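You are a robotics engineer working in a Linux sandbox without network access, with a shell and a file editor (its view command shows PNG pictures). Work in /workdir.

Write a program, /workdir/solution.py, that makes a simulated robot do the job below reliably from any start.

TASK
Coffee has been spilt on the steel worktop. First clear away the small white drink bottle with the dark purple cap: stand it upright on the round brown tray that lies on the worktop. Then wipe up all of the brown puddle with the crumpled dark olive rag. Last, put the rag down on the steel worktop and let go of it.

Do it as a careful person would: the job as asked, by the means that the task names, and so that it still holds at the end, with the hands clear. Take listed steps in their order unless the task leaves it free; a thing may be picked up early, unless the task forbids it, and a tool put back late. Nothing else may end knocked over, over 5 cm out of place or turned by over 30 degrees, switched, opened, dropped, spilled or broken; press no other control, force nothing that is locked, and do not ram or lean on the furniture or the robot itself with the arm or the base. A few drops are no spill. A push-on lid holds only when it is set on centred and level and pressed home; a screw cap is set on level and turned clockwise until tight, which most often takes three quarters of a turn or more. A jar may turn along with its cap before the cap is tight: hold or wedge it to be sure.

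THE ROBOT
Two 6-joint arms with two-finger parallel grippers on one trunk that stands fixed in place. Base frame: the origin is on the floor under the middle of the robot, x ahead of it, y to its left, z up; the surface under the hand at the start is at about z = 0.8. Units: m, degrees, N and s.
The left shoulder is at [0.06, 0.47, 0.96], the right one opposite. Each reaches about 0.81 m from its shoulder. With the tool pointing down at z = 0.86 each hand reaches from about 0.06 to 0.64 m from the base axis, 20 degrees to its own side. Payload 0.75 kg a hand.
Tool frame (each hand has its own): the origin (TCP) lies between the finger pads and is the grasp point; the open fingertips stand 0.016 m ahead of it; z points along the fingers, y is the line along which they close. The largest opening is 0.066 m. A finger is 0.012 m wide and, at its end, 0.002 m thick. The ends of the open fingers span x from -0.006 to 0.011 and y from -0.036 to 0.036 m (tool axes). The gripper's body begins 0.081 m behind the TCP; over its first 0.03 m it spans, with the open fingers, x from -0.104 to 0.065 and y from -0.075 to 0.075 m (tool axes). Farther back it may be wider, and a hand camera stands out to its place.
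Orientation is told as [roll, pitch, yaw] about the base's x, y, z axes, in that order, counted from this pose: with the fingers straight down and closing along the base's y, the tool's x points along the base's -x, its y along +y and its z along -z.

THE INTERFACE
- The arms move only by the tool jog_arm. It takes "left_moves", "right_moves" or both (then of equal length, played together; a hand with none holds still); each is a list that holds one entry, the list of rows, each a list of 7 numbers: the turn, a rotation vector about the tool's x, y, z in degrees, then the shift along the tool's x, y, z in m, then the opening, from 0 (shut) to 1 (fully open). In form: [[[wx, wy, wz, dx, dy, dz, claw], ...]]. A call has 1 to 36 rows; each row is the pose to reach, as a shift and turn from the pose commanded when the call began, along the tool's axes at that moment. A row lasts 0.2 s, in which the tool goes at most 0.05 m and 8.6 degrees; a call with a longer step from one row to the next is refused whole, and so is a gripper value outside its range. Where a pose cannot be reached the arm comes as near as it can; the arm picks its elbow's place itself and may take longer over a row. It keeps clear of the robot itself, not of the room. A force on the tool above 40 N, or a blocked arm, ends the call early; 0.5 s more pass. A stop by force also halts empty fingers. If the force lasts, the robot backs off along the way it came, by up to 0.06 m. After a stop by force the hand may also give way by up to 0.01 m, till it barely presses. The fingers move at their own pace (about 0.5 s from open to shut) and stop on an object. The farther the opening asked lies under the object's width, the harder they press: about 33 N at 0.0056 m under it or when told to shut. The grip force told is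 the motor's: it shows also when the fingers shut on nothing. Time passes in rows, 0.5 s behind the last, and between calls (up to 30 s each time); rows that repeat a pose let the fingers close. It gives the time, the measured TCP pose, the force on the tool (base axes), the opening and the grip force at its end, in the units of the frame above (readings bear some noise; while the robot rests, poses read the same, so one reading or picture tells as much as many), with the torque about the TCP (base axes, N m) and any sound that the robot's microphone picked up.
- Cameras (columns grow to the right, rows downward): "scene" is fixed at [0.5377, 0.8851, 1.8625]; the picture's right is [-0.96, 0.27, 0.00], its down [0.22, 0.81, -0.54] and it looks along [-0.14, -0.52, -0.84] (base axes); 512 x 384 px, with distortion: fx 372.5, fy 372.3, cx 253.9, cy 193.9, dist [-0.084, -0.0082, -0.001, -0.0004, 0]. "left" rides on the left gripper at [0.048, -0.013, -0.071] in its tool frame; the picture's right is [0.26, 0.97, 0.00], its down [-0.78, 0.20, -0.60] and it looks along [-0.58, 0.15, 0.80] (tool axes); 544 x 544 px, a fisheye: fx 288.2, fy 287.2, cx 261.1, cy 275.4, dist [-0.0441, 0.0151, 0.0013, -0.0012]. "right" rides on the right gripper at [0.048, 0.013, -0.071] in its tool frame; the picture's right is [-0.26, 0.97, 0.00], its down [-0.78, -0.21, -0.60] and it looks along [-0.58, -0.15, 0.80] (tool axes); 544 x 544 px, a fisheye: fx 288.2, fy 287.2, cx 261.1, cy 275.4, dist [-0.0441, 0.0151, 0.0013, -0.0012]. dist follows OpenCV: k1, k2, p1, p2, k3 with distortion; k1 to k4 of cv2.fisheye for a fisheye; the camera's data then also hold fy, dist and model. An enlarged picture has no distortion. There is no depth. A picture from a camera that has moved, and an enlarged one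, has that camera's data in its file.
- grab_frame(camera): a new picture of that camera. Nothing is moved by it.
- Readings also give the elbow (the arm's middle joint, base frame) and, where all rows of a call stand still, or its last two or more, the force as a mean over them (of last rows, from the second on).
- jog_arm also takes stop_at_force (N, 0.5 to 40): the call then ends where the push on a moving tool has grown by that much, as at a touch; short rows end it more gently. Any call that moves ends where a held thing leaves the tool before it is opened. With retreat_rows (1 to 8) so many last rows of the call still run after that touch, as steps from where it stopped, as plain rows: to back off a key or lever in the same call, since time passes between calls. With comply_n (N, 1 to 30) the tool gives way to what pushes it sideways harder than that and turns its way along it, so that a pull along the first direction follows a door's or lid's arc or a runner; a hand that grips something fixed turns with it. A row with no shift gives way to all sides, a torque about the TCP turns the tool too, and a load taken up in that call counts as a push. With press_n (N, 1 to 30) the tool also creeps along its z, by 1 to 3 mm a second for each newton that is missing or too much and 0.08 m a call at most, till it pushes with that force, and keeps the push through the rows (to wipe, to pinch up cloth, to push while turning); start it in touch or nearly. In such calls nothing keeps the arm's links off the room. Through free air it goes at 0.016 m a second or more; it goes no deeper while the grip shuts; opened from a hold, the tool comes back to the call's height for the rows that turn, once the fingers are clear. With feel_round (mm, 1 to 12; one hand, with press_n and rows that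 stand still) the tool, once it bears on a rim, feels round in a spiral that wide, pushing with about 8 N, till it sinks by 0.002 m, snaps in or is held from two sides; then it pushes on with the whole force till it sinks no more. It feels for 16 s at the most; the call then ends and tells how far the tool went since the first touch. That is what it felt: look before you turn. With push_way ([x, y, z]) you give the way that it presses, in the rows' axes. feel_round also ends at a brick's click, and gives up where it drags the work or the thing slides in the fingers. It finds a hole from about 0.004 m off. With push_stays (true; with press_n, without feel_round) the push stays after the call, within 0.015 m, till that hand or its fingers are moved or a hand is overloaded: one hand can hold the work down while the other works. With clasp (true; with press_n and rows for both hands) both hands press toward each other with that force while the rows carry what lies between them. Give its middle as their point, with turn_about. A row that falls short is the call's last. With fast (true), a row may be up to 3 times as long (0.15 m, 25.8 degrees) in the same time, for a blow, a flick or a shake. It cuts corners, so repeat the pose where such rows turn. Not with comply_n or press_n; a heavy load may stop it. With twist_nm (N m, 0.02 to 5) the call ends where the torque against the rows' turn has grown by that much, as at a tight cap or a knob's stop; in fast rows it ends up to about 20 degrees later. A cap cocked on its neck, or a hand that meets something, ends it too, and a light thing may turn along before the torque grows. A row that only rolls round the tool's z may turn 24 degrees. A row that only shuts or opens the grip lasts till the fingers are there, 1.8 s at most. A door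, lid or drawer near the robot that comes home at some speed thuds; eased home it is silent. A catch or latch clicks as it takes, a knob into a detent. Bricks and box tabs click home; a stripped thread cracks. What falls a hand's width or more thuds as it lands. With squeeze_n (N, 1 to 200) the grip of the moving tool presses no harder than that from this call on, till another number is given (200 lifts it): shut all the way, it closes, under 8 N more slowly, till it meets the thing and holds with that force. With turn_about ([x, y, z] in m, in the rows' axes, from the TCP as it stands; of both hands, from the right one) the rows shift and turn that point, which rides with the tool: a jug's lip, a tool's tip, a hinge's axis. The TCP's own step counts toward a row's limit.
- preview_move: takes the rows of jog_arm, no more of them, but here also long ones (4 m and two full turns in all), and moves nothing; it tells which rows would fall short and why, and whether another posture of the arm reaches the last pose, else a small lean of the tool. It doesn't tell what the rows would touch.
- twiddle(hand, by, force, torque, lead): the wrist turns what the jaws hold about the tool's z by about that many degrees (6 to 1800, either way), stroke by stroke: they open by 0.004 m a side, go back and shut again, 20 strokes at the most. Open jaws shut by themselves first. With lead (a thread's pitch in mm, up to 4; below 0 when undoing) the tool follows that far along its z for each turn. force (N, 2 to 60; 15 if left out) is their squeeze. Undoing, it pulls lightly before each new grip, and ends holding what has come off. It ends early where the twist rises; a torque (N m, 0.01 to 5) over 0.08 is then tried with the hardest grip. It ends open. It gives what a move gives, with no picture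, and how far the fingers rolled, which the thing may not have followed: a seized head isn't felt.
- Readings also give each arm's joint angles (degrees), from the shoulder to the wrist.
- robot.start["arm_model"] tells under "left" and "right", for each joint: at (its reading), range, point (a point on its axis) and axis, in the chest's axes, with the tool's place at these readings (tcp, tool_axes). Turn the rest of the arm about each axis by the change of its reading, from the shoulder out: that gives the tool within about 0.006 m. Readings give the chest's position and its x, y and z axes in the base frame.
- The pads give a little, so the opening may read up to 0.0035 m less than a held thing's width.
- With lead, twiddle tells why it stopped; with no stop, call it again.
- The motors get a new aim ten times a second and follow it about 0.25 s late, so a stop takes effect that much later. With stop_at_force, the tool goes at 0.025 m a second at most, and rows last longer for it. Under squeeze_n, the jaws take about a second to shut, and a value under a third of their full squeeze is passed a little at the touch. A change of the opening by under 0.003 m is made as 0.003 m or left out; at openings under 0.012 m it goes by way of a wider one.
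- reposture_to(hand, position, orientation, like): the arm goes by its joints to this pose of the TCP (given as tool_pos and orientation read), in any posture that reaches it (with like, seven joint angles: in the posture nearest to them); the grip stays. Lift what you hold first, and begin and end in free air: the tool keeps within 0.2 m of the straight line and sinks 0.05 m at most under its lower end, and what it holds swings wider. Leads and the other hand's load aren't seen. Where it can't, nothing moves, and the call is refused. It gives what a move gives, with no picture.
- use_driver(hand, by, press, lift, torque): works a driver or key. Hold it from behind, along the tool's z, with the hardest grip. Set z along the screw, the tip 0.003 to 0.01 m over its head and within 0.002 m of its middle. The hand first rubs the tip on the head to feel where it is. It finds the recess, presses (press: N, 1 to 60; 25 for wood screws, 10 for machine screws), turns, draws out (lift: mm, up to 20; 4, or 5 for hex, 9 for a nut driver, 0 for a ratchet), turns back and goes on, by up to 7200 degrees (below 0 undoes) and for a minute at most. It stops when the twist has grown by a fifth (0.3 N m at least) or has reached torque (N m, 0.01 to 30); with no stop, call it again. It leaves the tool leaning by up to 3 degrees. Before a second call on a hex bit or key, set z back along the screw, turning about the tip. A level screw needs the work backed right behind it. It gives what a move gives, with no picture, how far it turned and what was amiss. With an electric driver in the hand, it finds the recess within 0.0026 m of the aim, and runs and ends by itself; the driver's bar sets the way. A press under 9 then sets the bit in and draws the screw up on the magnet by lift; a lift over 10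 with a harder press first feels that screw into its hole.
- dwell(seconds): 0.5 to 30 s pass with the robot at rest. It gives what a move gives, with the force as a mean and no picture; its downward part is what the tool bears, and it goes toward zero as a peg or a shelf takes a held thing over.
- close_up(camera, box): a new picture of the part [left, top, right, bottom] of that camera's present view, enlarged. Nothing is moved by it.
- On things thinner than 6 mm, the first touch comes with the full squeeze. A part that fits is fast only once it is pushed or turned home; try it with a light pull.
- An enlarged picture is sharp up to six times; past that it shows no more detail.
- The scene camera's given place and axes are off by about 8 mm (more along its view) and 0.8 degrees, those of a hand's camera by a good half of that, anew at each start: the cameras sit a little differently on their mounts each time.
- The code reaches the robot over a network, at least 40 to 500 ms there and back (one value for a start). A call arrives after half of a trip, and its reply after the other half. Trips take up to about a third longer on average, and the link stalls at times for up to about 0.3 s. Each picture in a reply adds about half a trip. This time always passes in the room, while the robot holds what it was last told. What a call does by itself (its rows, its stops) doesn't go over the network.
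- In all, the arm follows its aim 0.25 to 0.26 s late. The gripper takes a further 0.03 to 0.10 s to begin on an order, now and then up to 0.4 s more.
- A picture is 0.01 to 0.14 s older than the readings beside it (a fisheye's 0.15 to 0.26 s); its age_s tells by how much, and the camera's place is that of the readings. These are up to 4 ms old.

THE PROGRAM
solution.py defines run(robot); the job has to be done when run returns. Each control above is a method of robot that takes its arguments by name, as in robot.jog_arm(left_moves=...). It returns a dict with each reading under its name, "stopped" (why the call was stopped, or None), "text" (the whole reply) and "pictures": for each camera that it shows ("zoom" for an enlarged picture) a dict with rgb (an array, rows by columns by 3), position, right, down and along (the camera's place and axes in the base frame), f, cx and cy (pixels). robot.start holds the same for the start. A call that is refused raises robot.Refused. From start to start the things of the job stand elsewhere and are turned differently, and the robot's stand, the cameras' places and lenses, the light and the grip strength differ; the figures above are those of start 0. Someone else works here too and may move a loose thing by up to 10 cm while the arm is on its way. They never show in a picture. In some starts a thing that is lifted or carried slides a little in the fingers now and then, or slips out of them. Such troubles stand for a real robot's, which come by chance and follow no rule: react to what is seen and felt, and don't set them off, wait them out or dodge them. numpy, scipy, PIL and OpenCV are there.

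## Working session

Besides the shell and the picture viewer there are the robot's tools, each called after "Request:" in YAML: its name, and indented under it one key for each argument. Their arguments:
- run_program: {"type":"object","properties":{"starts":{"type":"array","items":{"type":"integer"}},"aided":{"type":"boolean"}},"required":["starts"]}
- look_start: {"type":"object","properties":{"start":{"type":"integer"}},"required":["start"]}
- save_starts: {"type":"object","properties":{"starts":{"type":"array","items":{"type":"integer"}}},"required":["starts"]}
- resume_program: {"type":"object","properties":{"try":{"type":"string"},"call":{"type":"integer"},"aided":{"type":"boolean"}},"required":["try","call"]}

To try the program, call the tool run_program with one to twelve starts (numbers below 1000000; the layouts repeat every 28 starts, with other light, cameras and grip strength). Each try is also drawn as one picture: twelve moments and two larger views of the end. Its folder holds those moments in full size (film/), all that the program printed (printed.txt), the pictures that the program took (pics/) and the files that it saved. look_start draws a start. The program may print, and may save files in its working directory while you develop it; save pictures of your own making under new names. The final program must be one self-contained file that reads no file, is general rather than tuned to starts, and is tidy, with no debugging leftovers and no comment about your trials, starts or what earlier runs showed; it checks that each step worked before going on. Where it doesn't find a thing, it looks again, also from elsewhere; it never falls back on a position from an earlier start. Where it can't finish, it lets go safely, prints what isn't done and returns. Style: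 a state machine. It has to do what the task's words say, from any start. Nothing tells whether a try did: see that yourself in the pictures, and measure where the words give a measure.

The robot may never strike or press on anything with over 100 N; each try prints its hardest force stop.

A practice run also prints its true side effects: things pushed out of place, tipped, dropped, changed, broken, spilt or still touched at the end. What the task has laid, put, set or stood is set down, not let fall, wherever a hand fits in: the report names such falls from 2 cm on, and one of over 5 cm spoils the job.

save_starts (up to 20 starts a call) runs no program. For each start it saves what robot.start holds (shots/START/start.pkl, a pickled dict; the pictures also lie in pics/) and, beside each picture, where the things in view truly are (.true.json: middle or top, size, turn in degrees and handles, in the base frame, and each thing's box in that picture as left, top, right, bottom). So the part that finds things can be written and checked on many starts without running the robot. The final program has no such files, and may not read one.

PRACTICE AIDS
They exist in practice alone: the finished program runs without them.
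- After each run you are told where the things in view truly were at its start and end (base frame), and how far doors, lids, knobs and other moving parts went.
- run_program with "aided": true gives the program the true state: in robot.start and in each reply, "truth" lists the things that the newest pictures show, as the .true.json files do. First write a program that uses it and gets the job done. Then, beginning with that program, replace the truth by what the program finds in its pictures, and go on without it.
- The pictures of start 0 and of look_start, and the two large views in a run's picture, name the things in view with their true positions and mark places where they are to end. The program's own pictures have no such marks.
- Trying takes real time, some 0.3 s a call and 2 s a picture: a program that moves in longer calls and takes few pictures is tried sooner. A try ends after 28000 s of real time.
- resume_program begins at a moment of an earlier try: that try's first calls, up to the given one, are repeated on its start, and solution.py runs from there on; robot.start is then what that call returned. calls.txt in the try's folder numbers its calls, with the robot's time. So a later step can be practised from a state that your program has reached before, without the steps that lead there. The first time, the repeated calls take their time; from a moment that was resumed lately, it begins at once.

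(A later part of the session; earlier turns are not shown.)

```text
   truth area [('yogh', [0.486, 0.232, 0.898], 0), ('serv', [0.48, 0.23, 0.812], 0), ('wipi', [0.528, -0.075, 0.814], None)]
 -> [ 0.4944 -0.1034  0.9782] t 39.2 [0.4934, -0.0957, 0.9745] [-0.2, -14.9, 41.1] F [-19.1, -15.0, -6.1] op 0.066 0.1 stop None
   truth rag0.17 [('yogh', [0.486, 0.232, 0.898], 0), ('serv', [0.48, 0.23, 0.812], 0), ('wipi', [0.528, -0.075, 0.814], None)]
 -> [ 0.5142 -0.0867  0.8816] t 40.9 [0.519, -0.0858, 0.885] [0.0, -15.5, 40.3] F [-7.5, -4.7, 1.0] op 0.066 0.0 stop None
   truth rag0.07 [('yogh', [0.486, 0.232, 0.898], 0), ('serv', [0.48, 0.23, 0.812], 0), ('wipi', [0.528, -0.075, 0.814], None)]

start 13: the program ran to its end; ended at 40 s after 36 calls; force stops 0; side effects: none; picture: runs/008_start13/film.png
truly, at the start (base frame, m): yoghurt drink bottle middle [0.455, -0.012, 0.893], turned 85.0 degrees; serving tray middle [0.53, 0.23, 0.812], turned -90.0 degrees; wiping rag middle [0.578, -0.075, 0.814], its own corners [[0.513, -0.023, 0.802], [0.602, 0.007, 0.802], [0.583, 0.014, 0.804], [0.509, -0.185, 0.811]], 31% lying open; steel worktop top [0.55, 0.25, 0.8], turned -90.0 degrees; bottle cap middle [0.455, -0.012, 0.98], turned 85.0 degrees; tumbler middle [0.5, -0.87, 0.846], turned -90.0 degrees; bottle cap middle [0.698, -0.618, 1.034], turned -145.0 degrees; lemon juice bottle middle [0.698, -0.618, 0.919], turned -145.0 degrees; bar scale middle [0.556, -0.422, 0.815], turned -82.0 degrees; scale power key middle [0.49, -0.363, 0.823], slid to -0.0 (shut 0.0, open 0.002); saucer middle [0.571, 0.489, 0.81], turned -90.0 degrees; blood orange syrup bottle middle [0.678, -0.44, 0.957], turned 20.0 degrees; bottle cap middle [0.678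, -0.44, 1.106], turned 20.0 degrees
truly, at the end (base frame, m): yoghurt drink bottle middle [0.533, 0.233, 0.898], turned 110.0 degrees; serving tray middle [0.53, 0.23, 0.812], turned -90.0 degrees; wiping rag middle [0.578, -0.075, 0.814], its own corners [[0.513, -0.023, 0.802], [0.602, 0.007, 0.802], [0.583, 0.014, 0.804], [0.509, -0.185, 0.811]], 31% lying open; steel worktop top [0.55, 0.25, 0.8], turned -90.0 degrees; mint sprig middle [0.723, -0.183, 0.837], turned -90.0 degrees; ribbed glass middle [0.723, -0.183, 0.836], turned -90.0 degrees; steel muddler middle [0.769, -0.154, 0.883], turned -90.0 degrees; squeeze bottle middle [0.736, -0.253, 0.869], turned -110.0 degrees; bar spoon middle [0.786, -0.125, 0.959], turned 132.0 degrees; bottle cap middle [0.736, -0.253, 0.949], turned -110.0 degrees; mixing glass middle [0.816, -0.098, 0.858], turned -90.0 degrees; bar spoon middle [0.822, -0.056, 0.958], turned -8.0 degrees; shaker tin middle [0.812, -0.211, 0.869], turned -90.0 degrees; long muddler middle [0.822, -0.13, 0.977], turned -90.0 degrees; scale power key middle [0.49, -0.363, 0.823], slid to -0.0 (shut 0.0, open 0.002); coconut milk bottle middle [0.714, -0.346, 0.919], turned -98.0 degrees
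truly, parts that move: scale power key slides from 0 (shut) to 2 (open) mm: -0 at the start, -0 to -0 on the way, -0 at the end; scale tare key slides from 0 (shut) to 2 (open) mm: -0 at the start, -0 to -0 on the way, -0 at the end
, -3.0] op 0.0383 30.7 stop None
   truth carried [('yogh', [0.528, 0.23, 0.942], 1), ('serv', [0.53, 0.23, 0.812], 0), ('wipi', [0.578, -0.075, 0.814], None)]
   truth carried [('yogh', [0.528, 0.23, 0.942], 1), ('serv', [0.53, 0.23, 0.812], 0), ('wipi', [0.578, -0.075, 0.814], None)]
 -> [0.53   0.23   0.9957] t 21.6 [0.53, 0.2327, 1.0139] [-1.0, -42.3, -25.4] F [3.3, -0.7, 2.0] op 0.0383 30.9 stop None
 -> [0.53   0.2327 1.0079] t 22.4 [0.5295, 0.2328, 1.0102] [-0.9, -42.6, -25.5] F [0.8, -0.8, 2.7] op 0.0383 31.3 stop None
 -> [0.5295 0.2328 1.0042] t 23.2 [0.5291, 0.2324, 1.0057] [-0.9, -42.7, -25.5] F [1.4, 0.2, 3.8] op 0.0383 31.2 stop None
 -> [0.5291 0.2324 0.9997] t 24.1 [0.5295, 0.2325, 0.999] [-0.9, -42.7, -25.5] F [1.1, -0.8, 3.4] op 0.0383 31.1 stop None
 -> [0.5295 0.2325 0.993 ] t 24.9 [0.5287, 0.2328, 0.9928] [-0.9, -42.6, -25.5] F [-0.9, 0.0, 2.6] op 0.0383 31.2 stop None
 -> [0.5287 0.2328 0.9868] t 25.8 [0.5302, 0.2319, 0.9904] [-1.0, -43.2, -25.5] F [2.0, -0.4, 6.1] op 0.038 30.5 stop None
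 -> [0.5302 0.2319 0.9844] t 26.6 [0.5312, 0.2315, 0.9905] [-1.0, -44.0, -25.4] F [2.2, -1.0, 8.2] op 0.038 30.2 stop None
grip t 28.7 [0.5316, 0.232, 0.9906] [-0.9, -44.0, -25.2] F [3.5, -1.8, 2.7] op 0.0661 0.0 stop None
 -> [0.457  0.2692 1.0769] t 30.1 [0.4595, 0.2667, 1.0612] [-1.0, -42.4, -25.7] F [10.8, -6.3, 1.0] op 0.0661 0.0 stop None
   truth placed [('yogh', [0.533, 0.233, 0.898], 0), ('serv', [0.53, 0.23, 0.812], 0), ('wipi', [0.578, -0.075, 0.814], None)]
 -> [0.27 0.45 1.1 ] t 32.8 [0.2683, 0.4502, 1.1004] [-0.8, -0.1, -5.1] F [2.4, -1.0, -6.5] op 0.0661 0.0 stop None
 -> [ 0.33 -0.22  1.03] t 35.4 [0.328, -0.2236, 1.0311] [-0.6, -9.8, 42.6] F [-7.1, -7.4, -2.3] op 0.0661 0.0 stop None
   truth area [('yogh', [0.533, 0.233, 0.898], 0), ('serv', [0.53, 0.23, 0.812], 0), ('wipi', [0.578, -0.075, 0.814], None)]
   truth area [('yogh', [0.533, 0.233, 0.898], 0), ('serv', [0.53, 0.23, 0.812], 0), ('wipi', [0.578, -0.075, 0.814], None)]
 -> [ 0.5318 -0.1103  0.9737] t 38.2 [0.5298, -0.1057, 0.9752] [-0.2, -20.0, 38.0] F [-19.0, -13.6, -5.7] op 0.0661 0.1 stop None
   truth rag0.17 [('yogh', [0.533, 0.233, 0.898], 0), ('serv', [0.53, 0.23, 0.812], 0), ('wipi', [0.578, -0.075, 0.814], None)]
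 -> [ 0.559  -0.0895  0.8798] t 39.9 [0.5586, -0.0893, 0.8794] [0.0, -19.6, 37.5] F [-19.6, -14.9, 0.2] op 0.0661 0.0 stop None
   truth rag0.07 [('yogh', [0.533, 0.233, 0.898], 0), ('serv', [0.53, 0.23, 0.812], 0), ('wipi', [0.578, -0.075, 0.814], None)]

start 15: the program ran to its end; ended at 37 s after 36 calls; force stops 0; side effects: none; picture: runs/008_start15/film.png
truly, at the start (base frame, m): yoghurt drink bottle middle [0.414, -0.124, 0.893], turned 92.0 degrees; serving tray middle [0.48, 0.13, 0.812], turned -90.0 degrees; wiping rag middle [0.528, -0.175, 0.814], its own corners [[0.463, -0.123, 0.802], [0.552, -0.093, 0.802], [0.533, -0.086, 0.804], [0.459, -0.285, 0.811]], 31% lying open; steel worktop top [0.5, 0.15, 0.8], turned -90.0 degrees; bottle cap middle [0.414, -0.124, 0.98], turned 92.0 degrees; scale power key middle [0.44, -0.463, 0.823], slid to -0.0 (shut 0.0, open 0.002); bottle cap middle [0.686, -0.353, 0.949], turned -110.0 degrees; mint sprig middle [0.673, -0.283, 0.837], turned -90.0 degrees; ribbed glass middle [0.673, -0.283, 0.836], turned -90.0 degrees; bar spoon middle [0.736, -0.225, 0.959], turned 132.0 degrees; steel muddler middle [0.719, -0.254, 0.883], turned -90.0 degrees; bottle cap middle [0.664, -0.446, 1.034], turned -98.0 degrees; squeeze bottle middle [0.686, -0.353, 0.869], turned -110.0 degrees; saucer middle [0.521, 0.389, 0.81], turned -90.0 degrees; coconut milk bottle middle [0.664, -0.446, 0.919], turned -98.0 degrees; bar scale middle [0.506, -0.522, 0.815], turned -82.0 degrees
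truly, at the end (base frame, m): yoghurt drink bottle middle [0.48, 0.128, 0.898], turned 112.0 degrees; serving tray middle [0.48, 0.13, 0.812], turned -90.0 degrees; wiping rag middle [0.528, -0.175, 0.814], its own corners [[0.463, -0.123, 0.802], [0.552, -0.093, 0.802], [0.533, -0.086, 0.804], [0.459, -0.285, 0.811]], 31% lying open; steel worktop top [0.5, 0.15, 0.8], turned -90.0 degrees; mint sprig middle [0.673, -0.283, 0.837], turned -90.0 degrees; ribbed glass middle [0.673, -0.283, 0.836], turned -90.0 degrees; steel muddler middle [0.719, -0.254, 0.883], turned -90.0 degrees; bar spoon middle [0.736, -0.225, 0.959], turned 132.0 degrees; squeeze bottle middle [0.686, -0.353, 0.869], turned -110.0 degrees; bottle cap middle [0.686, -0.353, 0.949], turned -110.0 degrees; mixing glass middle [0.766, -0.198, 0.858], turned -90.0 degrees; bar spoon middle [0.772, -0.156, 0.958], turned -8.0 degrees; long muddler middle [0.772, -0.23, 0.977], turned -90.0 degrees; shaker tin middle [0.762, -0.311, 0.869], turned -90.0 degrees; scale power key middle [0.44, -0.463, 0.823], slid to -0.0 (shut 0.0, open 0.002); coconut milk bottle middle [0.664, -0.446, 0.919], turned -98.0 degrees
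truly, parts that move: scale power key slides from 0 (shut) to 2 (open) mm: -0 at the start, -0 to -0 on the way, -0 at the end; scale tare key slides from 0 (shut) to 2 (open) mm: -0 at the start, -0 to -0 on the way, -0 at the end
8, -2.3] op 0.0374 32.9 stop None
   truth carried [('yogh', [0.475, 0.129, 0.936], 0), ('serv', [0.48, 0.13, 0.812], 0), ('wipi', [0.528, -0.175, 0.814], None)]
   truth carried [('yogh', [0.475, 0.129, 0.936], 0), ('serv', [0.48, 0.13, 0.812], 0), ('wipi', [0.528, -0.175, 0.814], None)]
 -> [0.48   0.13   0.9951] t 20.0 [0.4791, 0.1312, 1.0125] [-0.3, -52.1, -38.2] F [4.7, -3.6, 2.3] op 0.0374 32.3 stop None
 -> [0.4791 0.1312 1.0065] t 20.7 [0.4793, 0.1315, 1.0114] [-0.2, -52.7, -38.3] F [3.4, -1.2, 4.7] op 0.0374 33.1 stop None
 -> [0.4793 0.1315 1.0054] t 21.5 [0.4793, 0.1313, 1.006] [-0.3, -52.7, -38.2] F [2.7, -0.8, 4.0] op 0.0374 32.9 stop None
 -> [0.4793 0.1313 1.    ] t 22.3 [0.4791, 0.1313, 1.0003] [-0.3, -52.8, -38.2] F [2.2, -0.3, 4.8] op 0.0374 33.4 stop None
 -> [0.4791 0.1313 0.9943] t 23.1 [0.4788, 0.1311, 0.9951] [-0.4, -52.7, -38.1] F [1.6, -2.1, 3.7] op 0.0374 32.8 stop None
 -> [0.4788 0.1311 0.9891] t 23.8 [0.4782, 0.1319, 0.9891] [-0.2, -52.7, -38.3] F [2.4, -1.0, 5.3] op 0.0374 33.2 stop None
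 -> [0.4782 0.1319 0.9831] t 24.6 [0.4792, 0.1308, 0.9891] [-0.2, -53.6, -38.4] F [2.3, -0.6, 7.8] op 0.0374 33.4 stop None
grip t 26.6 [0.479, 0.1306, 0.9889] [-0.2, -53.6, -38.5] F [2.6, -2.4, 1.9] op 0.0655 0.1 stop None
 -> [0.4037 0.1911 1.0601] t 28.1 [0.4086, 0.1874, 1.0484] [-0.2, -52.6, -38.3] F [11.2, -8.0, 0.6] op 0.0655 0.0 stop None
   truth placed [('yogh', [0.48, 0.128, 0.898], 0), ('serv', [0.48, 0.13, 0.812], 0), ('wipi', [0.528, -0.175, 0.814], None)]
 -> [0.27 0.45 1.1 ] t 31.0 [0.2664, 0.4502, 1.0996] [-1.0, -0.2, -5.2] F [-2.5, -0.5, -9.9] op 0.0655 0.0 stop None
 -> [ 0.33 -0.22  1.03] t 33.4 [0.3256, -0.2251, 1.0308] [-0.6, -9.6, 42.8] F [-7.9, -8.0, -3.9] op 0.0659 0.0 stop None
   truth area [('yogh', [0.48, 0.128, 0.898], 0), ('serv', [0.48, 0.13, 0.812], 0), ('wipi', [0.528, -0.175, 0.814], None)]
   truth area [('yogh', [0.48, 0.128, 0.898], 0), ('serv', [0.48, 0.13, 0.812], 0), ('wipi', [0.528, -0.175, 0.814], None)]
 -> [ 0.4908 -0.1985  0.9782] t 35.3 [0.4911, -0.1947, 0.9793] [0.1, -14.8, 32.9] F [-13.2, -7.2, -2.1] op 0.0659 0.0 stop None
   truth rag0.17 [('yogh', [0.48, 0.128, 0.898], 0), ('serv', [0.48, 0.13, 0.812], 0), ('wipi', [0.528, -0.175, 0.814], None)]
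 -> [ 0.5127 -0.1847  0.8816] t 36.7 [0.517, -0.1811, 0.8864] [-0.1, -15.4, 32.3] F [-1.4, 0.2, 4.1] op 0.0659 0.0 stop None
   truth rag0.07 [('yogh', [0.48, 0.128, 0.898], 0), ('serv', [0.48, 0.13, 0.812], 0), ('wipi', [0.528, -0.175, 0.814], None)]

start 16: the program ran to its end; ended at 18 s after 16 calls; force stops 0; side effects: none; picture: runs/008_start16/film.png
truly, at the start (base frame, m): yoghurt drink bottle middle [0.453, -0.073, 0.893], turned -178.0 degrees; serving tray middle [0.565, 0.159, 0.812], turned -2.0 degrees; wiping rag middle [0.578, -0.125, 0.814], its own corners [[0.513, -0.073, 0.802], [0.602, -0.043, 0.802], [0.583, -0.036, 0.804], [0.509, -0.235, 0.811]], 31% lying open; steel worktop top [0.55, 0.2, 0.8], turned -90.0 degrees; bottle cap middle [0.453, -0.073, 0.98], turned -178.0 degrees; mint sprig middle [0.723, -0.233, 0.837], turned -90.0 degrees; bottle cap middle [0.736, -0.303, 0.949], turned -110.0 degrees
truly, at the end (base frame, m): yoghurt drink bottle middle [0.462, -0.067, 0.893], turned 159.0 degrees; serving tray middle [0.565, 0.159, 0.812], turned -2.0 degrees; wiping rag middle [0.578, -0.125, 0.814], its own corners [[0.513, -0.073, 0.802], [0.602, -0.043, 0.802], [0.583, -0.036, 0.804], [0.509, -0.235, 0.811]], 31% lying open; steel worktop top [0.55, 0.2, 0.8], turned -90.0 degrees; bottle cap middle [0.462, -0.067, 0.98], turned 159.0 degrees; scale power key middle [0.49, -0.413, 0.823], slid to -0.0 (shut 0.0, open 0.002); saucer middle [0.571, 0.439, 0.81], turned -90.0 degrees; glass dish middle [0.918, 0.144, 1.03], turned -80.0 degrees; scale tare key middle [0.509, -0.547, 0.823], slid to -0.0 (shut 0.0, open 0.002); bar spoon middle [0.822, -0.106, 0.958], turned -8.0 degrees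; bar scale middle [0.556, -0.472, 0.815], turned -82.0 degrees; bar spoon middle [0.786, -0.175, 0.959], turned 132.0 degrees; bottle cap middle [0.678, -0.49, 1.106], turned 20.0 degrees; long muddler middle [0.822, -0.18, 0.977], turned -90.0 degrees; mixing glass middle [0.816, -0.148, 0.858], turned -90.0 degrees; blood orange syrup bottle middle [0.678, -0.49, 0.957], turned 20.0 degrees
truly, parts that move: scale tare key slides from 0 (shut) to 2 (open) mm: -0 at the start, -0 to -0 on the way, -0 at the end; scale power key slides from 0 (shut) to 2 (open) mm: -0 at the start, -0 to -0 on the way, -0 at the end
 -> [ 0.27 -0.45  1.08] t 2.8 [0.2735, -0.4491, 1.078] [0.9, -0.1, 5.0] F [11.0, 1.3, 5.9] op 0.066 0.1 stop None
 -> [0.28 0.14 1.1 ] t 5.4 [0.2803, 0.1379, 1.095] [-0.1, -24.3, -49.7] F [7.3, -13.9, 7.9] op 0.066 0.1 stop None
   truth survey [('yogh', [0.453, -0.073, 0.893], 0), ('serv', [0.565, 0.159, 0.812], 0), ('wipi', [0.578, -0.125, 0.814], None)]
   truth survey [('yogh', [0.453, -0.073, 0.893], 0), ('serv', [0.565, 0.159, 0.812], 0), ('wipi', [0.578, -0.125, 0.814], None)]
 -> [ 0.404  -0.0053  1.0816] t 7.6 [0.3979, -0.0006, 1.0904] [0.3, -40.3, -54.5] F [-11.7, 15.2, -6.3] op 0.066 0.0 stop None
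   truth cap0.13 [('yogh', [0.453, -0.073, 0.893], 0), ('serv', [0.565, 0.159, 0.812], 0), ('wipi', [0.578, -0.125, 0.814], None)]
 -> [ 0.4342 -0.047   1.0203] t 9.3 [0.4363, -0.0487, 1.0204] [-0.3, -40.3, -54.1] F [-13.7, 19.8, -4.8] op 0.066 0.1 stop None
   truth cap0.05 [('yogh', [0.453, -0.073, 0.893], 0), ('serv', [0.565, 0.159, 0.812], 0), ('wipi', [0.578, -0.125, 0.814], None)]
 -> [ 0.453 -0.073  0.982] t 10.3 [0.4546, -0.0733, 0.9823] [-0.2, -40.1, -54.0] F [-17.5, 23.4, -5.3] op 0.066 0.0 stop None
   truth cap0.0 [('yogh', [0.453, -0.073, 0.893], 0), ('serv', [0.565, 0.159, 0.812], 0), ('wipi', [0.578, -0.125, 0.814], None)]
grip t 11.8 [0.4537, -0.0751, 0.9831] [-0.1, -40.2, -54.1] F [1.6, -2.4, 4.2] op 0.0389 28.7 stop None
 -> [ 0.4537 -0.0751  1.0301] t 13.7 [0.4557, -0.073, 1.0277] [0.2, -39.8, -54.1] F [12.5, -18.4, 8.7] op 0.0 21.5 stop stopped in row 4 (left hand): the held thing left the tool; the commanded pose is now the measured one
   truth lifted [('yogh', [0.462, -0.067, 0.893], 0), ('serv', [0.565, 0.159, 0.812], 0), ('wipi', [0.578, -0.125, 0.814], None)]
 -> [0.565  0.159  1.0301] t 18.0 [0.567, 0.1569, 1.0196] [-1.2, -39.0, -31.1] F [20.6, -13.9, 2.8] op 0.0 21.6 stop None
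   truth carried [('yogh', [0.462, -0.067, 0.893], 0), ('serv', [0.565, 0.159, 0.812], 0), ('wipi', [0.578, -0.125, 0.814], None)]
   truth carried [('yogh', [0.462, -0.067, 0.893], 0), ('serv', [0.565, 0.159, 0.812], 0), ('wipi', [0.578, -0.125, 0.814], None)]
LOST

start 17: the program ran to its end; ended at 37 s after 35 calls; force stops 0; side effects: none; picture: runs/008_start17/film.png
truly, at the start (base frame, m): yoghurt drink bottle middle [0.457, -0.051, 0.893], turned 3.0 degrees; serving tray middle [0.53, 0.18, 0.812], turned -90.0 degrees; wiping rag middle [0.578, -0.125, 0.814], its own corners [[0.513, -0.073, 0.802], [0.602, -0.043, 0.802], [0.583, -0.036, 0.804], [0.509, -0.235, 0.811]], 31% lying open; steel worktop top [0.55, 0.2, 0.8], turned -90.0 degrees; bottle cap middle [0.457, -0.051, 0.98], turned 3.0 degrees; scale tare key middle [0.509, -0.547, 0.823], slid to -0.0 (shut 0.0, open 0.002); tumbler middle [0.5, -0.92, 0.846], turned -90.0 degrees; bottle cap middle [0.698, -0.668, 1.034], turned -145.0 degrees; lemon juice bottle middle [0.698, -0.668, 0.919], turned -145.0 degrees; bar scale middle [0.556, -0.472, 0.815], turned -82.0 degrees; scale power key middle [0.49, -0.413, 0.823], slid to -0.0 (shut 0.0, open 0.002); bottle cap middle [0.678, -0.49, 1.106], turned 20.0 degrees; blood orange syrup bottle middle [0.678, -0.49, 0.957], turned 20.0 degrees
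truly, at the end (base frame, m): yoghurt drink bottle middle [0.535, 0.181, 0.898], turned 24.0 degrees; serving tray middle [0.53, 0.18, 0.812], turned -90.0 degrees; wiping rag middle [0.578, -0.125, 0.814], its own corners [[0.513, -0.073, 0.802], [0.602, -0.043, 0.802], [0.583, -0.036, 0.804], [0.509, -0.235, 0.811]], 31% lying open; steel worktop top [0.55, 0.2, 0.8], turned -90.0 degrees; mint sprig middle [0.723, -0.233, 0.837], turned -90.0 degrees; ribbed glass middle [0.723, -0.233, 0.836], turned -90.0 degrees; steel muddler middle [0.769, -0.204, 0.883], turned -90.0 degrees; bar spoon middle [0.786, -0.175, 0.959], turned 132.0 degrees; squeeze bottle middle [0.736, -0.303, 0.869], turned -110.0 degrees; bottle cap middle [0.736, -0.303, 0.949], turned -110.0 degrees; mixing glass middle [0.816, -0.148, 0.858], turned -90.0 degrees; bar spoon middle [0.822, -0.106, 0.958], turned -8.0 degrees; long muddler middle [0.822, -0.18, 0.977], turned -90.0 degrees; shaker tin middle [0.812, -0.261, 0.869], turned -90.0 degrees; scale power key middle [0.49, -0.413, 0.823], slid to -0.0 (shut 0.0, open 0.002); coconut milk bottle middle [0.714, -0.396, 0.919], turned -98.0 degrees
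truly, parts that move: scale tare key slides from 0 (shut) to 2 (open) mm: -0 at the start, -0 to -0 on the way, -0 at the end; scale power key slides from 0 (shut) to 2 (open) mm: -0 at the start, -0 to -0 on the way, -0 at the end
.125, 0.814], None)]
 -> [0.53   0.18   1.0292] t 18.5 [0.5311, 0.1783, 1.0158] [-1.4, -38.8, -30.7] F [18.0, -11.7, -2.8] op 0.0383 33.0 stop None
   truth carried [('yogh', [0.528, 0.181, 0.928], 2), ('serv', [0.53, 0.18, 0.812], 0), ('wipi', [0.578, -0.125, 0.814], None)]
   truth carried [('yogh', [0.528, 0.181, 0.928], 2), ('serv', [0.53, 0.18, 0.812], 0), ('wipi', [0.578, -0.125, 0.814], None)]
 -> [0.53   0.18   0.9942] t 20.0 [0.531, 0.1815, 0.9977] [-0.8, -40.3, -30.5] F [16.6, -9.2, -3.7] op 0.0383 33.0 stop None
 -> [0.531  0.1815 0.9917] t 20.8 [0.5309, 0.1815, 0.9953] [-0.6, -40.7, -30.6] F [13.4, -6.7, -1.2] op 0.0383 32.9 stop None
 -> [0.5309 0.1815 0.9893] t 21.6 [0.5312, 0.1817, 0.9931] [-0.4, -41.1, -30.8] F [10.5, -5.6, -0.5] op 0.0383 32.9 stop None
 -> [0.5312 0.1817 0.9871] t 22.3 [0.5305, 0.1817, 0.99] [-0.4, -41.4, -30.8] F [8.7, -4.4, -0.2] op 0.0382 33.4 stop None
 -> [0.5305 0.1817 0.984 ] t 23.1 [0.531, 0.1818, 0.9884] [-0.4, -41.8, -30.8] F [4.6, -3.3, 1.4] op 0.0382 33.1 stop None
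 -> [0.531  0.1818 0.9824] t 23.9 [0.5311, 0.1814, 0.9871] [-0.4, -42.3, -30.7] F [4.3, -3.1, 3.6] op 0.0382 33.3 stop None
grip t 26.0 [0.5311, 0.181, 0.9871] [-0.6, -42.4, -30.6] F [-3.5, 0.3, -0.7] op 0.0661 0.0 stop None
 -> [0.4621 0.2233 1.0757] t 27.4 [0.4642, 0.2216, 1.0675] [-0.1, -42.1, -30.9] F [13.4, -7.5, 1.6] op 0.0661 0.1 stop None
   truth placed [('yogh', [0.535, 0.181, 0.898], 0), ('serv', [0.53, 0.18, 0.812], 0), ('wipi', [0.578, -0.125, 0.814], None)]
 -> [0.27 0.45 1.1 ] t 30.3 [0.2707, 0.4502, 1.1014] [-1.0, -0.6, -5.0] F [10.0, -1.8, 4.1] op 0.0661 0.0 stop None
 -> [ 0.33 -0.22  1.03] t 32.7 [0.3282, -0.222, 1.0307] [-0.3, -9.4, 42.3] F [-8.2, -9.7, -5.2] op 0.0661 0.0 stop None
   truth area [('yogh', [0.535, 0.181, 0.898], 0), ('serv', [0.53, 0.18, 0.812], 0), ('wipi', [0.578, -0.125, 0.814], None)]
   truth area [('yogh', [0.535, 0.181, 0.898], 0), ('serv', [0.53, 0.18, 0.812], 0), ('wipi', [0.578, -0.125, 0.814], None)]
 -> [ 0.5414 -0.1494  0.9782] t 35.1 [0.5411, -0.1448, 0.9806] [0.1, -15.2, 34.4] F [-23.1, -14.4, -7.1] op 0.0661 0.1 stop None
   truth rag0.17 [('yogh', [0.535, 0.181, 0.898], 0), ('serv', [0.53, 0.18, 0.812], 0), ('wipi', [0.578, -0.125, 0.814], None)]
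 -> [ 0.5629 -0.135   0.8816] t 36.8 [0.5648, -0.1329, 0.8854] [0.1, -15.3, 34.0] F [-8.6, -4.8, 2.3] op 0.0661 0.1 stop None
   truth rag0.07 [('yogh', [0.535, 0.181, 0.898], 0), ('serv', [0.53, 0.18, 0.812], 0), ('wipi', [0.578, -0.125, 0.814], None)]

start 21: the program ran to its end; ended at 54 s after 36 calls; force stops 0; side effects: none; picture: runs/008_start21/film.png
truly, at the start (base frame, m): yoghurt drink bottle middle [0.442, 0.002, 0.893], turned -178.0 degrees; serving tray middle [0.53, 0.23, 0.812], turned -90.0 degrees; wiping rag middle [0.578, -0.075, 0.814], its own corners [[0.513, -0.023, 0.802], [0.602, 0.007, 0.802], [0.583, 0.015, 0.804], [0.509, -0.185, 0.811]], 31% lying open; steel worktop top [0.55, 0.25, 0.8], turned -90.0 degrees; bottle cap middle [0.442, 0.002, 0.98], turned -178.0 degrees; scale power key middle [0.49, -0.362, 0.823], slid to -0.0 (shut 0.0, open 0.002); mint sprig middle [0.723, -0.183, 0.837], turned -90.0 degrees; bottle cap middle [0.736, -0.253, 0.949], turned -110.0 degrees; ribbed glass middle [0.723, -0.183, 0.836], turned -90.0 degrees; bar scale middle [0.556, -0.422, 0.815], turned -82.0 degrees
truly, at the end (base frame, m): yoghurt drink bottle middle [0.532, 0.23, 0.898], turned -153.0 degrees; serving tray middle [0.53, 0.23, 0.812], turned -90.0 degrees; wiping rag middle [0.578, -0.075, 0.814], its own corners [[0.513, -0.023, 0.802], [0.602, 0.007, 0.802], [0.583, 0.015, 0.804], [0.509, -0.185, 0.811]], 31% lying open; steel worktop top [0.55, 0.25, 0.8], turned -90.0 degrees; mint sprig middle [0.723, -0.183, 0.837], turned -90.0 degrees; ribbed glass middle [0.723, -0.183, 0.836], turned -90.0 degrees; steel muddler middle [0.769, -0.154, 0.883], turned -90.0 degrees; bar spoon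 middle [0.786, -0.125, 0.959], turned 132.0 degrees; squeeze bottle middle [0.736, -0.253, 0.869], turned -110.0 degrees; bottle cap middle [0.736, -0.253, 0.949], turned -110.0 degrees; mixing glass middle [0.816, -0.098, 0.858], turned -90.0 degrees; bar spoon middle [0.822, -0.056, 0.958], turned -8.0 degrees; shaker tin middle [0.812, -0.211, 0.869], turned -90.0 degrees; long muddler middle [0.822, -0.129, 0.977], turned -90.0 degrees; scale power key middle [0.49, -0.362, 0.823], slid to -0.0 (shut 0.0, open 0.002); coconut milk bottle middle [0.714, -0.346, 0.919], turned -98.0 degrees
truly, parts that move: scale power key slides from 0 (shut) to 2 (open) mm: -0 at the start, -0 to -0 on the way, -0 at the end; scale tare key slides from 0 (shut) to 2 (open) mm: -0 at the start, -0 to -0 on the way, -0 at the end
 -2.5] op 0.0378 27.6 stop None
   truth carried [('yogh', [0.528, 0.226, 0.946], 2), ('serv', [0.53, 0.23, 0.812], 0), ('wipi', [0.578, -0.075, 0.814], None)]
   truth carried [('yogh', [0.527, 0.227, 0.946], 2), ('serv', [0.53, 0.23, 0.812], 0), ('wipi', [0.578, -0.075, 0.814], None)]
 -> [0.53   0.23   0.9944] t 28.8 [0.5287, 0.2315, 1.0144] [-0.4, -42.2, -26.5] F [2.6, -0.1, 3.5] op 0.0378 27.5 stop None
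 -> [0.5287 0.2315 1.0084] t 29.9 [0.529, 0.2317, 1.0083] [-0.4, -42.1, -26.6] F [1.4, -1.4, 3.5] op 0.0378 27.8 stop None
 -> [0.529  0.2317 1.0023] t 31.1 [0.5284, 0.2319, 1.0017] [-0.4, -42.1, -26.6] F [2.7, -1.0, 3.4] op 0.0378 28.0 stop None
 -> [0.5284 0.2319 0.9957] t 32.2 [0.5299, 0.2315, 0.9962] [-0.1, -42.3, -26.7] F [2.8, -1.0, 3.3] op 0.0378 27.6 stop None
 -> [0.5299 0.2315 0.9902] t 33.3 [0.5298, 0.2313, 0.9897] [-0.1, -42.3, -26.7] F [1.8, -2.0, 4.1] op 0.0378 27.8 stop None
 -> [0.5298 0.2313 0.9837] t 34.5 [0.5305, 0.2312, 0.9875] [-0.2, -42.8, -26.7] F [1.7, -1.6, 7.0] op 0.0378 27.7 stop None
 -> [0.5305 0.2312 0.9815] t 35.6 [0.532, 0.2308, 0.9873] [-0.2, -43.6, -26.6] F [2.5, -2.7, 9.3] op 0.0378 27.8 stop None
grip t 38.1 [0.5327, 0.2309, 0.9874] [-0.3, -43.7, -26.2] F [-0.9, 0.4, -0.2] op 0.0659 0.1 stop None
 -> [0.4586 0.2681 1.0742] t 40.0 [0.4626, 0.2646, 1.0618] [0.0, -41.9, -26.9] F [13.0, -5.0, 1.7] op 0.0659 0.0 stop None
   truth placed [('yogh', [0.532, 0.23, 0.898], 0), ('serv', [0.53, 0.23, 0.812], 0), ('wipi', [0.578, -0.075, 0.814], None)]
 -> [0.27 0.45 1.1 ] t 43.7 [0.2666, 0.452, 1.0979] [-0.7, -0.7, -5.0] F [7.5, -1.9, 3.2] op 0.0659 0.1 stop None
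 -> [ 0.33 -0.22  1.03] t 46.4 [0.3266, -0.2244, 1.026] [-0.7, -9.4, 42.4] F [-9.0, -9.8, -4.7] op 0.0659 0.1 stop None
   truth area [('yogh', [0.532, 0.23, 0.898], 0), ('serv', [0.53, 0.23, 0.812], 0), ('wipi', [0.578, -0.075, 0.814], None)]
   truth area [('yogh', [0.532, 0.23, 0.898], 0), ('serv', [0.53, 0.23, 0.812], 0), ('wipi', [0.578, -0.075, 0.814], None)]
 -> [ 0.5318 -0.1103  0.9737] t 50.4 [0.5312, -0.1029, 0.9758] [-0.2, -20.1, 38.4] F [-21.9, -16.5, -6.1] op 0.0659 0.0 stop None
   truth rag0.17 [('yogh', [0.532, 0.23, 0.898], 0), ('serv', [0.53, 0.23, 0.812], 0), ('wipi', [0.578, -0.075, 0.814], None)]
 -> [ 0.559  -0.0895  0.8798] t 52.7 [0.5592, -0.0906, 0.8797] [0.1, -19.5, 37.5] F [-22.0, -15.9, -0.3] op 0.0659 0.1 stop None
   truth rag0.07 [('yogh', [0.532, 0.23, 0.898], 0), ('serv', [0.53, 0.23, 0.812], 0), ('wipi', [0.578, -0.075, 0.814], None)]

start 24: the program ran to its end; ended at 39 s after 37 calls; force stops 0; side effects: none; picture: runs/008_start24/film.png
truly, at the start (base frame, m): yoghurt drink bottle middle [0.416, -0.056, 0.893], turned 82.0 degrees; serving tray middle [0.567, 0.174, 0.812], turned 90.0 degrees; wiping rag middle [0.528, -0.125, 0.814], its own corners [[0.463, -0.073, 0.802], [0.552, -0.043, 0.802], [0.533, -0.036, 0.804], [0.459, -0.235, 0.811]], 31% lying open; steel worktop top [0.5, 0.2, 0.8], turned -90.0 degrees; bottle cap middle [0.416, -0.056, 0.98], turned 82.0 degrees; scale power key middle [0.44, -0.413, 0.823], slid to -0.0 (shut 0.0, open 0.002); mint sprig middle [0.673, -0.233, 0.837], turned -90.0 degrees; ribbed glass middle [0.673, -0.233, 0.836], turned -90.0 degrees; bottle cap middle [0.686, -0.303, 0.949], turned -110.0 degrees; bar spoon middle [0.736, -0.175, 0.959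], turned 132.0 degrees; steel muddler middle [0.719, -0.204, 0.883], turned -90.0 degrees; squeeze bottle middle [0.686, -0.303, 0.869], turned -110.0 degrees; bar spoon middle [0.772, -0.106, 0.958], turned -8.0 degrees; bottle cap middle [0.664, -0.396, 1.034], turned -98.0 degrees; long muddler middle [0.772, -0.18, 0.977], turned -90.0 degrees
truly, at the end (base frame, m): yoghurt drink bottle middle [0.571, 0.172, 0.898], turned 108.0 degrees; serving tray middle [0.567, 0.174, 0.812], turned 90.0 degrees; wiping rag middle [0.528, -0.125, 0.814], its own corners [[0.463, -0.073, 0.802], [0.552, -0.043, 0.802], [0.533, -0.036, 0.804], [0.459, -0.235, 0.811]], 31% lying open; steel worktop top [0.5, 0.2, 0.8], turned -90.0 degrees; mint sprig middle [0.673, -0.233, 0.837], turned -90.0 degrees; ribbed glass middle [0.673, -0.233, 0.836], turned -90.0 degrees; steel muddler middle [0.719, -0.204, 0.883], turned -90.0 degrees; bar spoon middle [0.736, -0.175, 0.959], turned 132.0 degrees; squeeze bottle middle [0.686, -0.303, 0.869], turned -110.0 degrees; bottle cap middle [0.686, -0.303, 0.949], turned -110.0 degrees; mixing glass middle [0.766, -0.148, 0.858], turned -90.0 degrees; bar spoon middle [0.772, -0.106, 0.958], turned -8.0 degrees; long muddler middle [0.772, -0.18, 0.977], turned -90.0 degrees; shaker tin middle [0.762, -0.261, 0.869], turned -90.0 degrees; scale power key middle [0.44, -0.413, 0.823], slid to -0.0 (shut 0.0, open 0.002); coconut milk bottle middle [0.664, -0.396, 0.919], turned -98.0 degrees
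truly, parts that move: scale power key slides from 0 (shut) to 2 (open) mm: -0 at the start, -0 to -0 on the way, -0 at the end; scale tare key slides from 0 (shut) to 2 (open) mm: -0 at the start, -0 to -0 on the way, -0 at the end
, -0.125, 0.814], None)]
   truth carried [('yogh', [0.566, 0.171, 0.94], 3), ('serv', [0.567, 0.174, 0.812], 0), ('wipi', [0.528, -0.125, 0.814], None)]
 -> [0.567  0.174  0.9943] t 21.2 [0.5678, 0.176, 1.0093] [-0.4, -42.0, -29.5] F [10.7, -5.8, 1.6] op 0.0383 32.9 stop None
 -> [0.5678 0.176  1.0033] t 22.0 [0.5677, 0.1755, 1.0066] [-0.3, -42.3, -29.6] F [6.4, -3.5, 0.7] op 0.0383 33.3 stop None
 -> [0.5677 0.1755 1.0006] t 22.8 [0.5674, 0.1758, 1.0029] [-0.3, -42.6, -29.5] F [4.3, -3.2, 2.2] op 0.0383 33.0 stop None
 -> [0.5674 0.1758 0.9969] t 23.6 [0.5673, 0.1759, 1.0005] [-0.3, -42.9, -29.5] F [3.8, -1.5, 2.3] op 0.0383 33.4 stop None
 -> [0.5673 0.1759 0.9945] t 24.3 [0.5671, 0.176, 0.9962] [-0.3, -43.1, -29.5] F [2.7, -0.4, 2.6] op 0.0383 32.9 stop None
 -> [0.5671 0.176  0.9902] t 25.1 [0.5671, 0.1761, 0.9904] [-0.3, -43.1, -29.5] F [2.5, 0.2, 3.4] op 0.0383 32.6 stop None
 -> [0.5671 0.1761 0.9844] t 25.9 [0.5677, 0.1752, 0.9884] [-0.3, -43.7, -29.6] F [3.9, -1.5, 6.8] op 0.0383 32.3 stop None
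 -> [0.5677 0.1752 0.9824] t 26.7 [0.569, 0.1746, 0.988] [-0.3, -44.5, -29.6] F [4.5, -3.3, 8.9] op 0.0382 32.6 stop None
grip t 27.8 [0.5691, 0.1745, 0.9846] [-0.3, -44.1, -29.6] F [1.0, -0.9, 3.8] op 0.0661 0.0 stop None
 -> [0.4968 0.2163 1.0708] t 29.4 [0.4999, 0.214, 1.0553] [-0.3, -42.6, -29.6] F [12.4, -6.8, 1.3] op 0.0661 0.0 stop None
   truth placed [('yogh', [0.571, 0.172, 0.898], 0), ('serv', [0.567, 0.174, 0.812], 0), ('wipi', [0.528, -0.125, 0.814], None)]
 -> [0.27 0.45 1.1 ] t 32.5 [0.2691, 0.4513, 1.1047] [-1.0, -1.3, -5.2] F [8.8, -1.1, 5.2] op 0.0661 0.2 stop None
 -> [ 0.33 -0.22  1.03] t 34.9 [0.3276, -0.2238, 1.0303] [-0.6, -9.7, 42.5] F [-9.5, -9.1, -5.7] op 0.0661 0.0 stop None
   truth area [('yogh', [0.571, 0.172, 0.898], 0), ('serv', [0.567, 0.174, 0.812], 0), ('wipi', [0.528, -0.125, 0.814], None)]
   truth area [('yogh', [0.571, 0.172, 0.898], 0), ('serv', [0.567, 0.174, 0.812], 0), ('wipi', [0.528, -0.125, 0.814], None)]
 -> [ 0.4926 -0.1511  0.9782] t 37.1 [0.4915, -0.1463, 0.9797] [0.0, -15.1, 37.4] F [-17.5, -12.1, -6.0] op 0.0661 0.0 stop None
   truth rag0.17 [('yogh', [0.571, 0.172, 0.898], 0), ('serv', [0.567, 0.174, 0.812], 0), ('wipi', [0.528, -0.125, 0.814], None)]
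 -> [ 0.5134 -0.1358  0.8816] t 38.5 [0.5164, -0.1328, 0.8869] [0.0, -15.5, 36.5] F [-0.1, -0.2, 5.3] op 0.0661 0.0 stop None
   truth rag0.07 [('yogh', [0.571, 0.172, 0.898], 0), ('serv', [0.567, 0.174, 0.812], 0), ('wipi', [0.528, -0.125, 0.814], None)]

start 27: the program ran to its end; ended at 47 s after 36 calls; force stops 0; side effects: none; picture: runs/008_start27/film.png
truly, at the start (base frame, m): yoghurt drink bottle middle [0.413, -0.038, 0.893], turned 96.0 degrees; serving tray middle [0.474, 0.216, 0.812], turned 87.0 degrees; wiping rag middle [0.528, -0.075, 0.814], its own corners [[0.463, -0.023, 0.802], [0.552, 0.007, 0.802], [0.533, 0.014, 0.804], [0.459, -0.185, 0.811]], 31% lying open; steel worktop top [0.5, 0.25, 0.8], turned -90.0 degrees; bottle cap middle [0.413, -0.038, 0.98], turned 96.0 degrees; scale power key middle [0.44, -0.363, 0.823], slid to -0.0 (shut 0.0, open 0.002)
truly, at the end (base frame, m): yoghurt drink bottle middle [0.475, 0.215, 0.898], turned 120.0 degrees; serving tray middle [0.474, 0.216, 0.812], turned 87.0 degrees; wiping rag middle [0.528, -0.075, 0.814], its own corners [[0.463, -0.023, 0.802], [0.552, 0.007, 0.802], [0.533, 0.014, 0.804], [0.459, -0.185, 0.811]], 31% lying open; steel worktop top [0.5, 0.25, 0.8], turned -90.0 degrees; mint sprig middle [0.673, -0.183, 0.837], turned -90.0 degrees; ribbed glass middle [0.673, -0.183, 0.836], turned -90.0 degrees; steel muddler middle [0.719, -0.154, 0.883], turned -90.0 degrees; bar spoon middle [0.736, -0.125, 0.959], turned 132.0 degrees; squeeze bottle middle [0.686, -0.253, 0.869], turned -110.0 degrees; bottle cap middle [0.686, -0.253, 0.949], turned -110.0 degrees; mixing glass middle [0.766, -0.098, 0.858], turned -90.0 degrees;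 bar spoon middle [0.772, -0.056, 0.958], turned -8.0 degrees; long muddler middle [0.772, -0.13, 0.977], turned -90.0 degrees; shaker tin middle [0.762, -0.211, 0.869], turned -90.0 degrees; scale power key middle [0.44, -0.363, 0.823], slid to -0.0 (shut 0.0, open 0.002); coconut milk bottle middle [0.664, -0.346, 0.919], turned -98.0 degrees
truly, parts that move: scale power key slides from 0 (shut) to 2 (open) mm: -0 at the start, -0 to -0 on the way, -0 at the end; scale tare key slides from 0 (shut) to 2 (open) mm: -0 at the start, -0 to -0 on the way, -0 at the end
 0.0377 27.0 stop None
   truth carried [('yogh', [0.467, 0.21, 0.949], 2), ('serv', [0.474, 0.216, 0.812], 0), ('wipi', [0.528, -0.075, 0.814], None)]
   truth carried [('yogh', [0.467, 0.21, 0.949], 2), ('serv', [0.474, 0.216, 0.812], 0), ('wipi', [0.528, -0.075, 0.814], None)]
 -> [0.474  0.216  0.9953] t 26.1 [0.4736, 0.2193, 1.0134] [-0.1, -42.1, -30.9] F [2.3, -0.5, 4.6] op 0.0377 26.9 stop None
 -> [0.4736 0.2193 1.0074] t 27.0 [0.4737, 0.219, 1.0083] [0.0, -42.1, -31.0] F [2.2, -1.0, 5.1] op 0.0377 26.9 stop None
 -> [0.4737 0.219  1.0023] t 28.0 [0.4743, 0.2183, 1.0022] [0.0, -42.1, -31.1] F [1.7, -1.0, 4.9] op 0.0377 27.1 stop None
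 -> [0.4743 0.2183 0.9962] t 29.1 [0.4743, 0.2184, 0.9967] [0.0, -42.1, -31.1] F [2.3, -0.2, 4.8] op 0.0377 26.7 stop None
 -> [0.4743 0.2184 0.9907] t 30.0 [0.4747, 0.2182, 0.9902] [0.0, -42.1, -31.1] F [2.6, -1.2, 4.0] op 0.0377 27.8 stop None
 -> [0.4747 0.2182 0.9842] t 31.0 [0.4759, 0.2175, 0.988] [0.1, -42.7, -31.2] F [2.4, -0.4, 7.4] op 0.0377 27.1 stop None
 -> [0.4759 0.2175 0.982 ] t 32.0 [0.4777, 0.2166, 0.9875] [0.2, -43.6, -31.2] F [3.4, -0.1, 12.0] op 0.0377 27.3 stop None
grip t 33.4 [0.4766, 0.2168, 0.9823] [-0.2, -43.0, -30.8] F [-0.4, -0.5, 4.4] op 0.0658 0.1 stop None
 -> [0.4065 0.2591 1.0701] t 35.2 [0.4098, 0.2583, 1.0601] [-0.1, -41.6, -30.8] F [12.9, -6.9, 3.5] op 0.0658 0.1 stop None
   truth placed [('yogh', [0.475, 0.215, 0.898], 0), ('serv', [0.474, 0.216, 0.812], 0), ('wipi', [0.528, -0.075, 0.814], None)]
 -> [0.27 0.45 1.1 ] t 38.2 [0.2675, 0.4504, 1.0955] [-1.0, 0.2, -5.5] F [-0.3, -0.8, -9.7] op 0.0658 0.1 stop None
 -> [ 0.33 -0.22  1.03] t 40.8 [0.3271, -0.2246, 1.0315] [-0.5, -9.6, 43.1] F [-8.5, -8.6, -4.1] op 0.066 0.0 stop None
   truth area [('yogh', [0.475, 0.215, 0.898], 0), ('serv', [0.474, 0.216, 0.812], 0), ('wipi', [0.528, -0.075, 0.814], None)]
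   truth area [('yogh', [0.475, 0.215, 0.898], 0), ('serv', [0.474, 0.216, 0.812], 0), ('wipi', [0.528, -0.075, 0.814], None)]
 -> [ 0.4944 -0.1034  0.9782] t 44.0 [0.4927, -0.0958, 0.9792] [-0.1, -15.0, 40.9] F [-18.0, -15.8, -5.9] op 0.066 0.0 stop None
   truth rag0.17 [('yogh', [0.475, 0.215, 0.898], 0), ('serv', [0.474, 0.216, 0.812], 0), ('wipi', [0.528, -0.075, 0.814], None)]
 -> [ 0.5142 -0.0867  0.8816] t 46.0 [0.5173, -0.0861, 0.8857] [-0.1, -15.4, 40.1] F [3.2, 2.7, 5.3] op 0.066 0.0 stop None
   truth rag0.07 [('yogh', [0.475, 0.215, 0.898], 0), ('serv', [0.474, 0.216, 0.812], 0), ('wipi', [0.528, -0.075, 0.814], None)]
```

```bash
cd /workdir; cat > dev/load.py <<'E'
import numpy as np,cv2,pickle,glob
def load(run='008'):
    D={}
    for f in sorted(glob.glob(f'/workdir/runs/{run}_start*/info.pkl')):
        D[int(f.split('start')[1].split('/')[0])]=pickle.load(open(f,'rb'))
    return dict(sorted(D.items()))
def grid(ims,cols,size=None,labels=None):
    if size: ims=[cv2.resize(i,size,interpolation=cv2.INTER_AREA) for i in ims]
    ims=[np.ascontiguousarray(i) for i in ims]
    if labels:
        for i,l in zip(ims,labels): cv2.putText(i,str(l),(3,14),0,0.5,(0,255,0),1)
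    ims=ims+[np.zeros_like(ims[0])]*(-len(ims)%cols)
    cv2.imwrite('/workdir/tmp/a.png',np.vstack([np.hstack(ims[k:k+cols]) for k in range(0,len(ims),cols)])[...,::-1])
E
python3 - <<'E'
exec(open('/workdir/dev/load.py').read())
D=load()
ims=[];L=[]
for s,tags in ((16,['survey','cap0.13','cap0.05','cap0.0','lifted']),(5,['survey','cap0.13','cap0.05','cap0.0','lifted']),(17,['carried','placed','area','rag0.17','rag0.07']),(7,['carried','placed','area','rag0.17','rag0.07'])):
    for t in tags:
        x=[x for x in D[s] if x[0]==t and x[1]!='scene'][0]; ims.append(x[2]['rgb']); L.append(f'{s} {t}')
grid(ims,5,(380,380),L)
E
```

```text
(no output)
```

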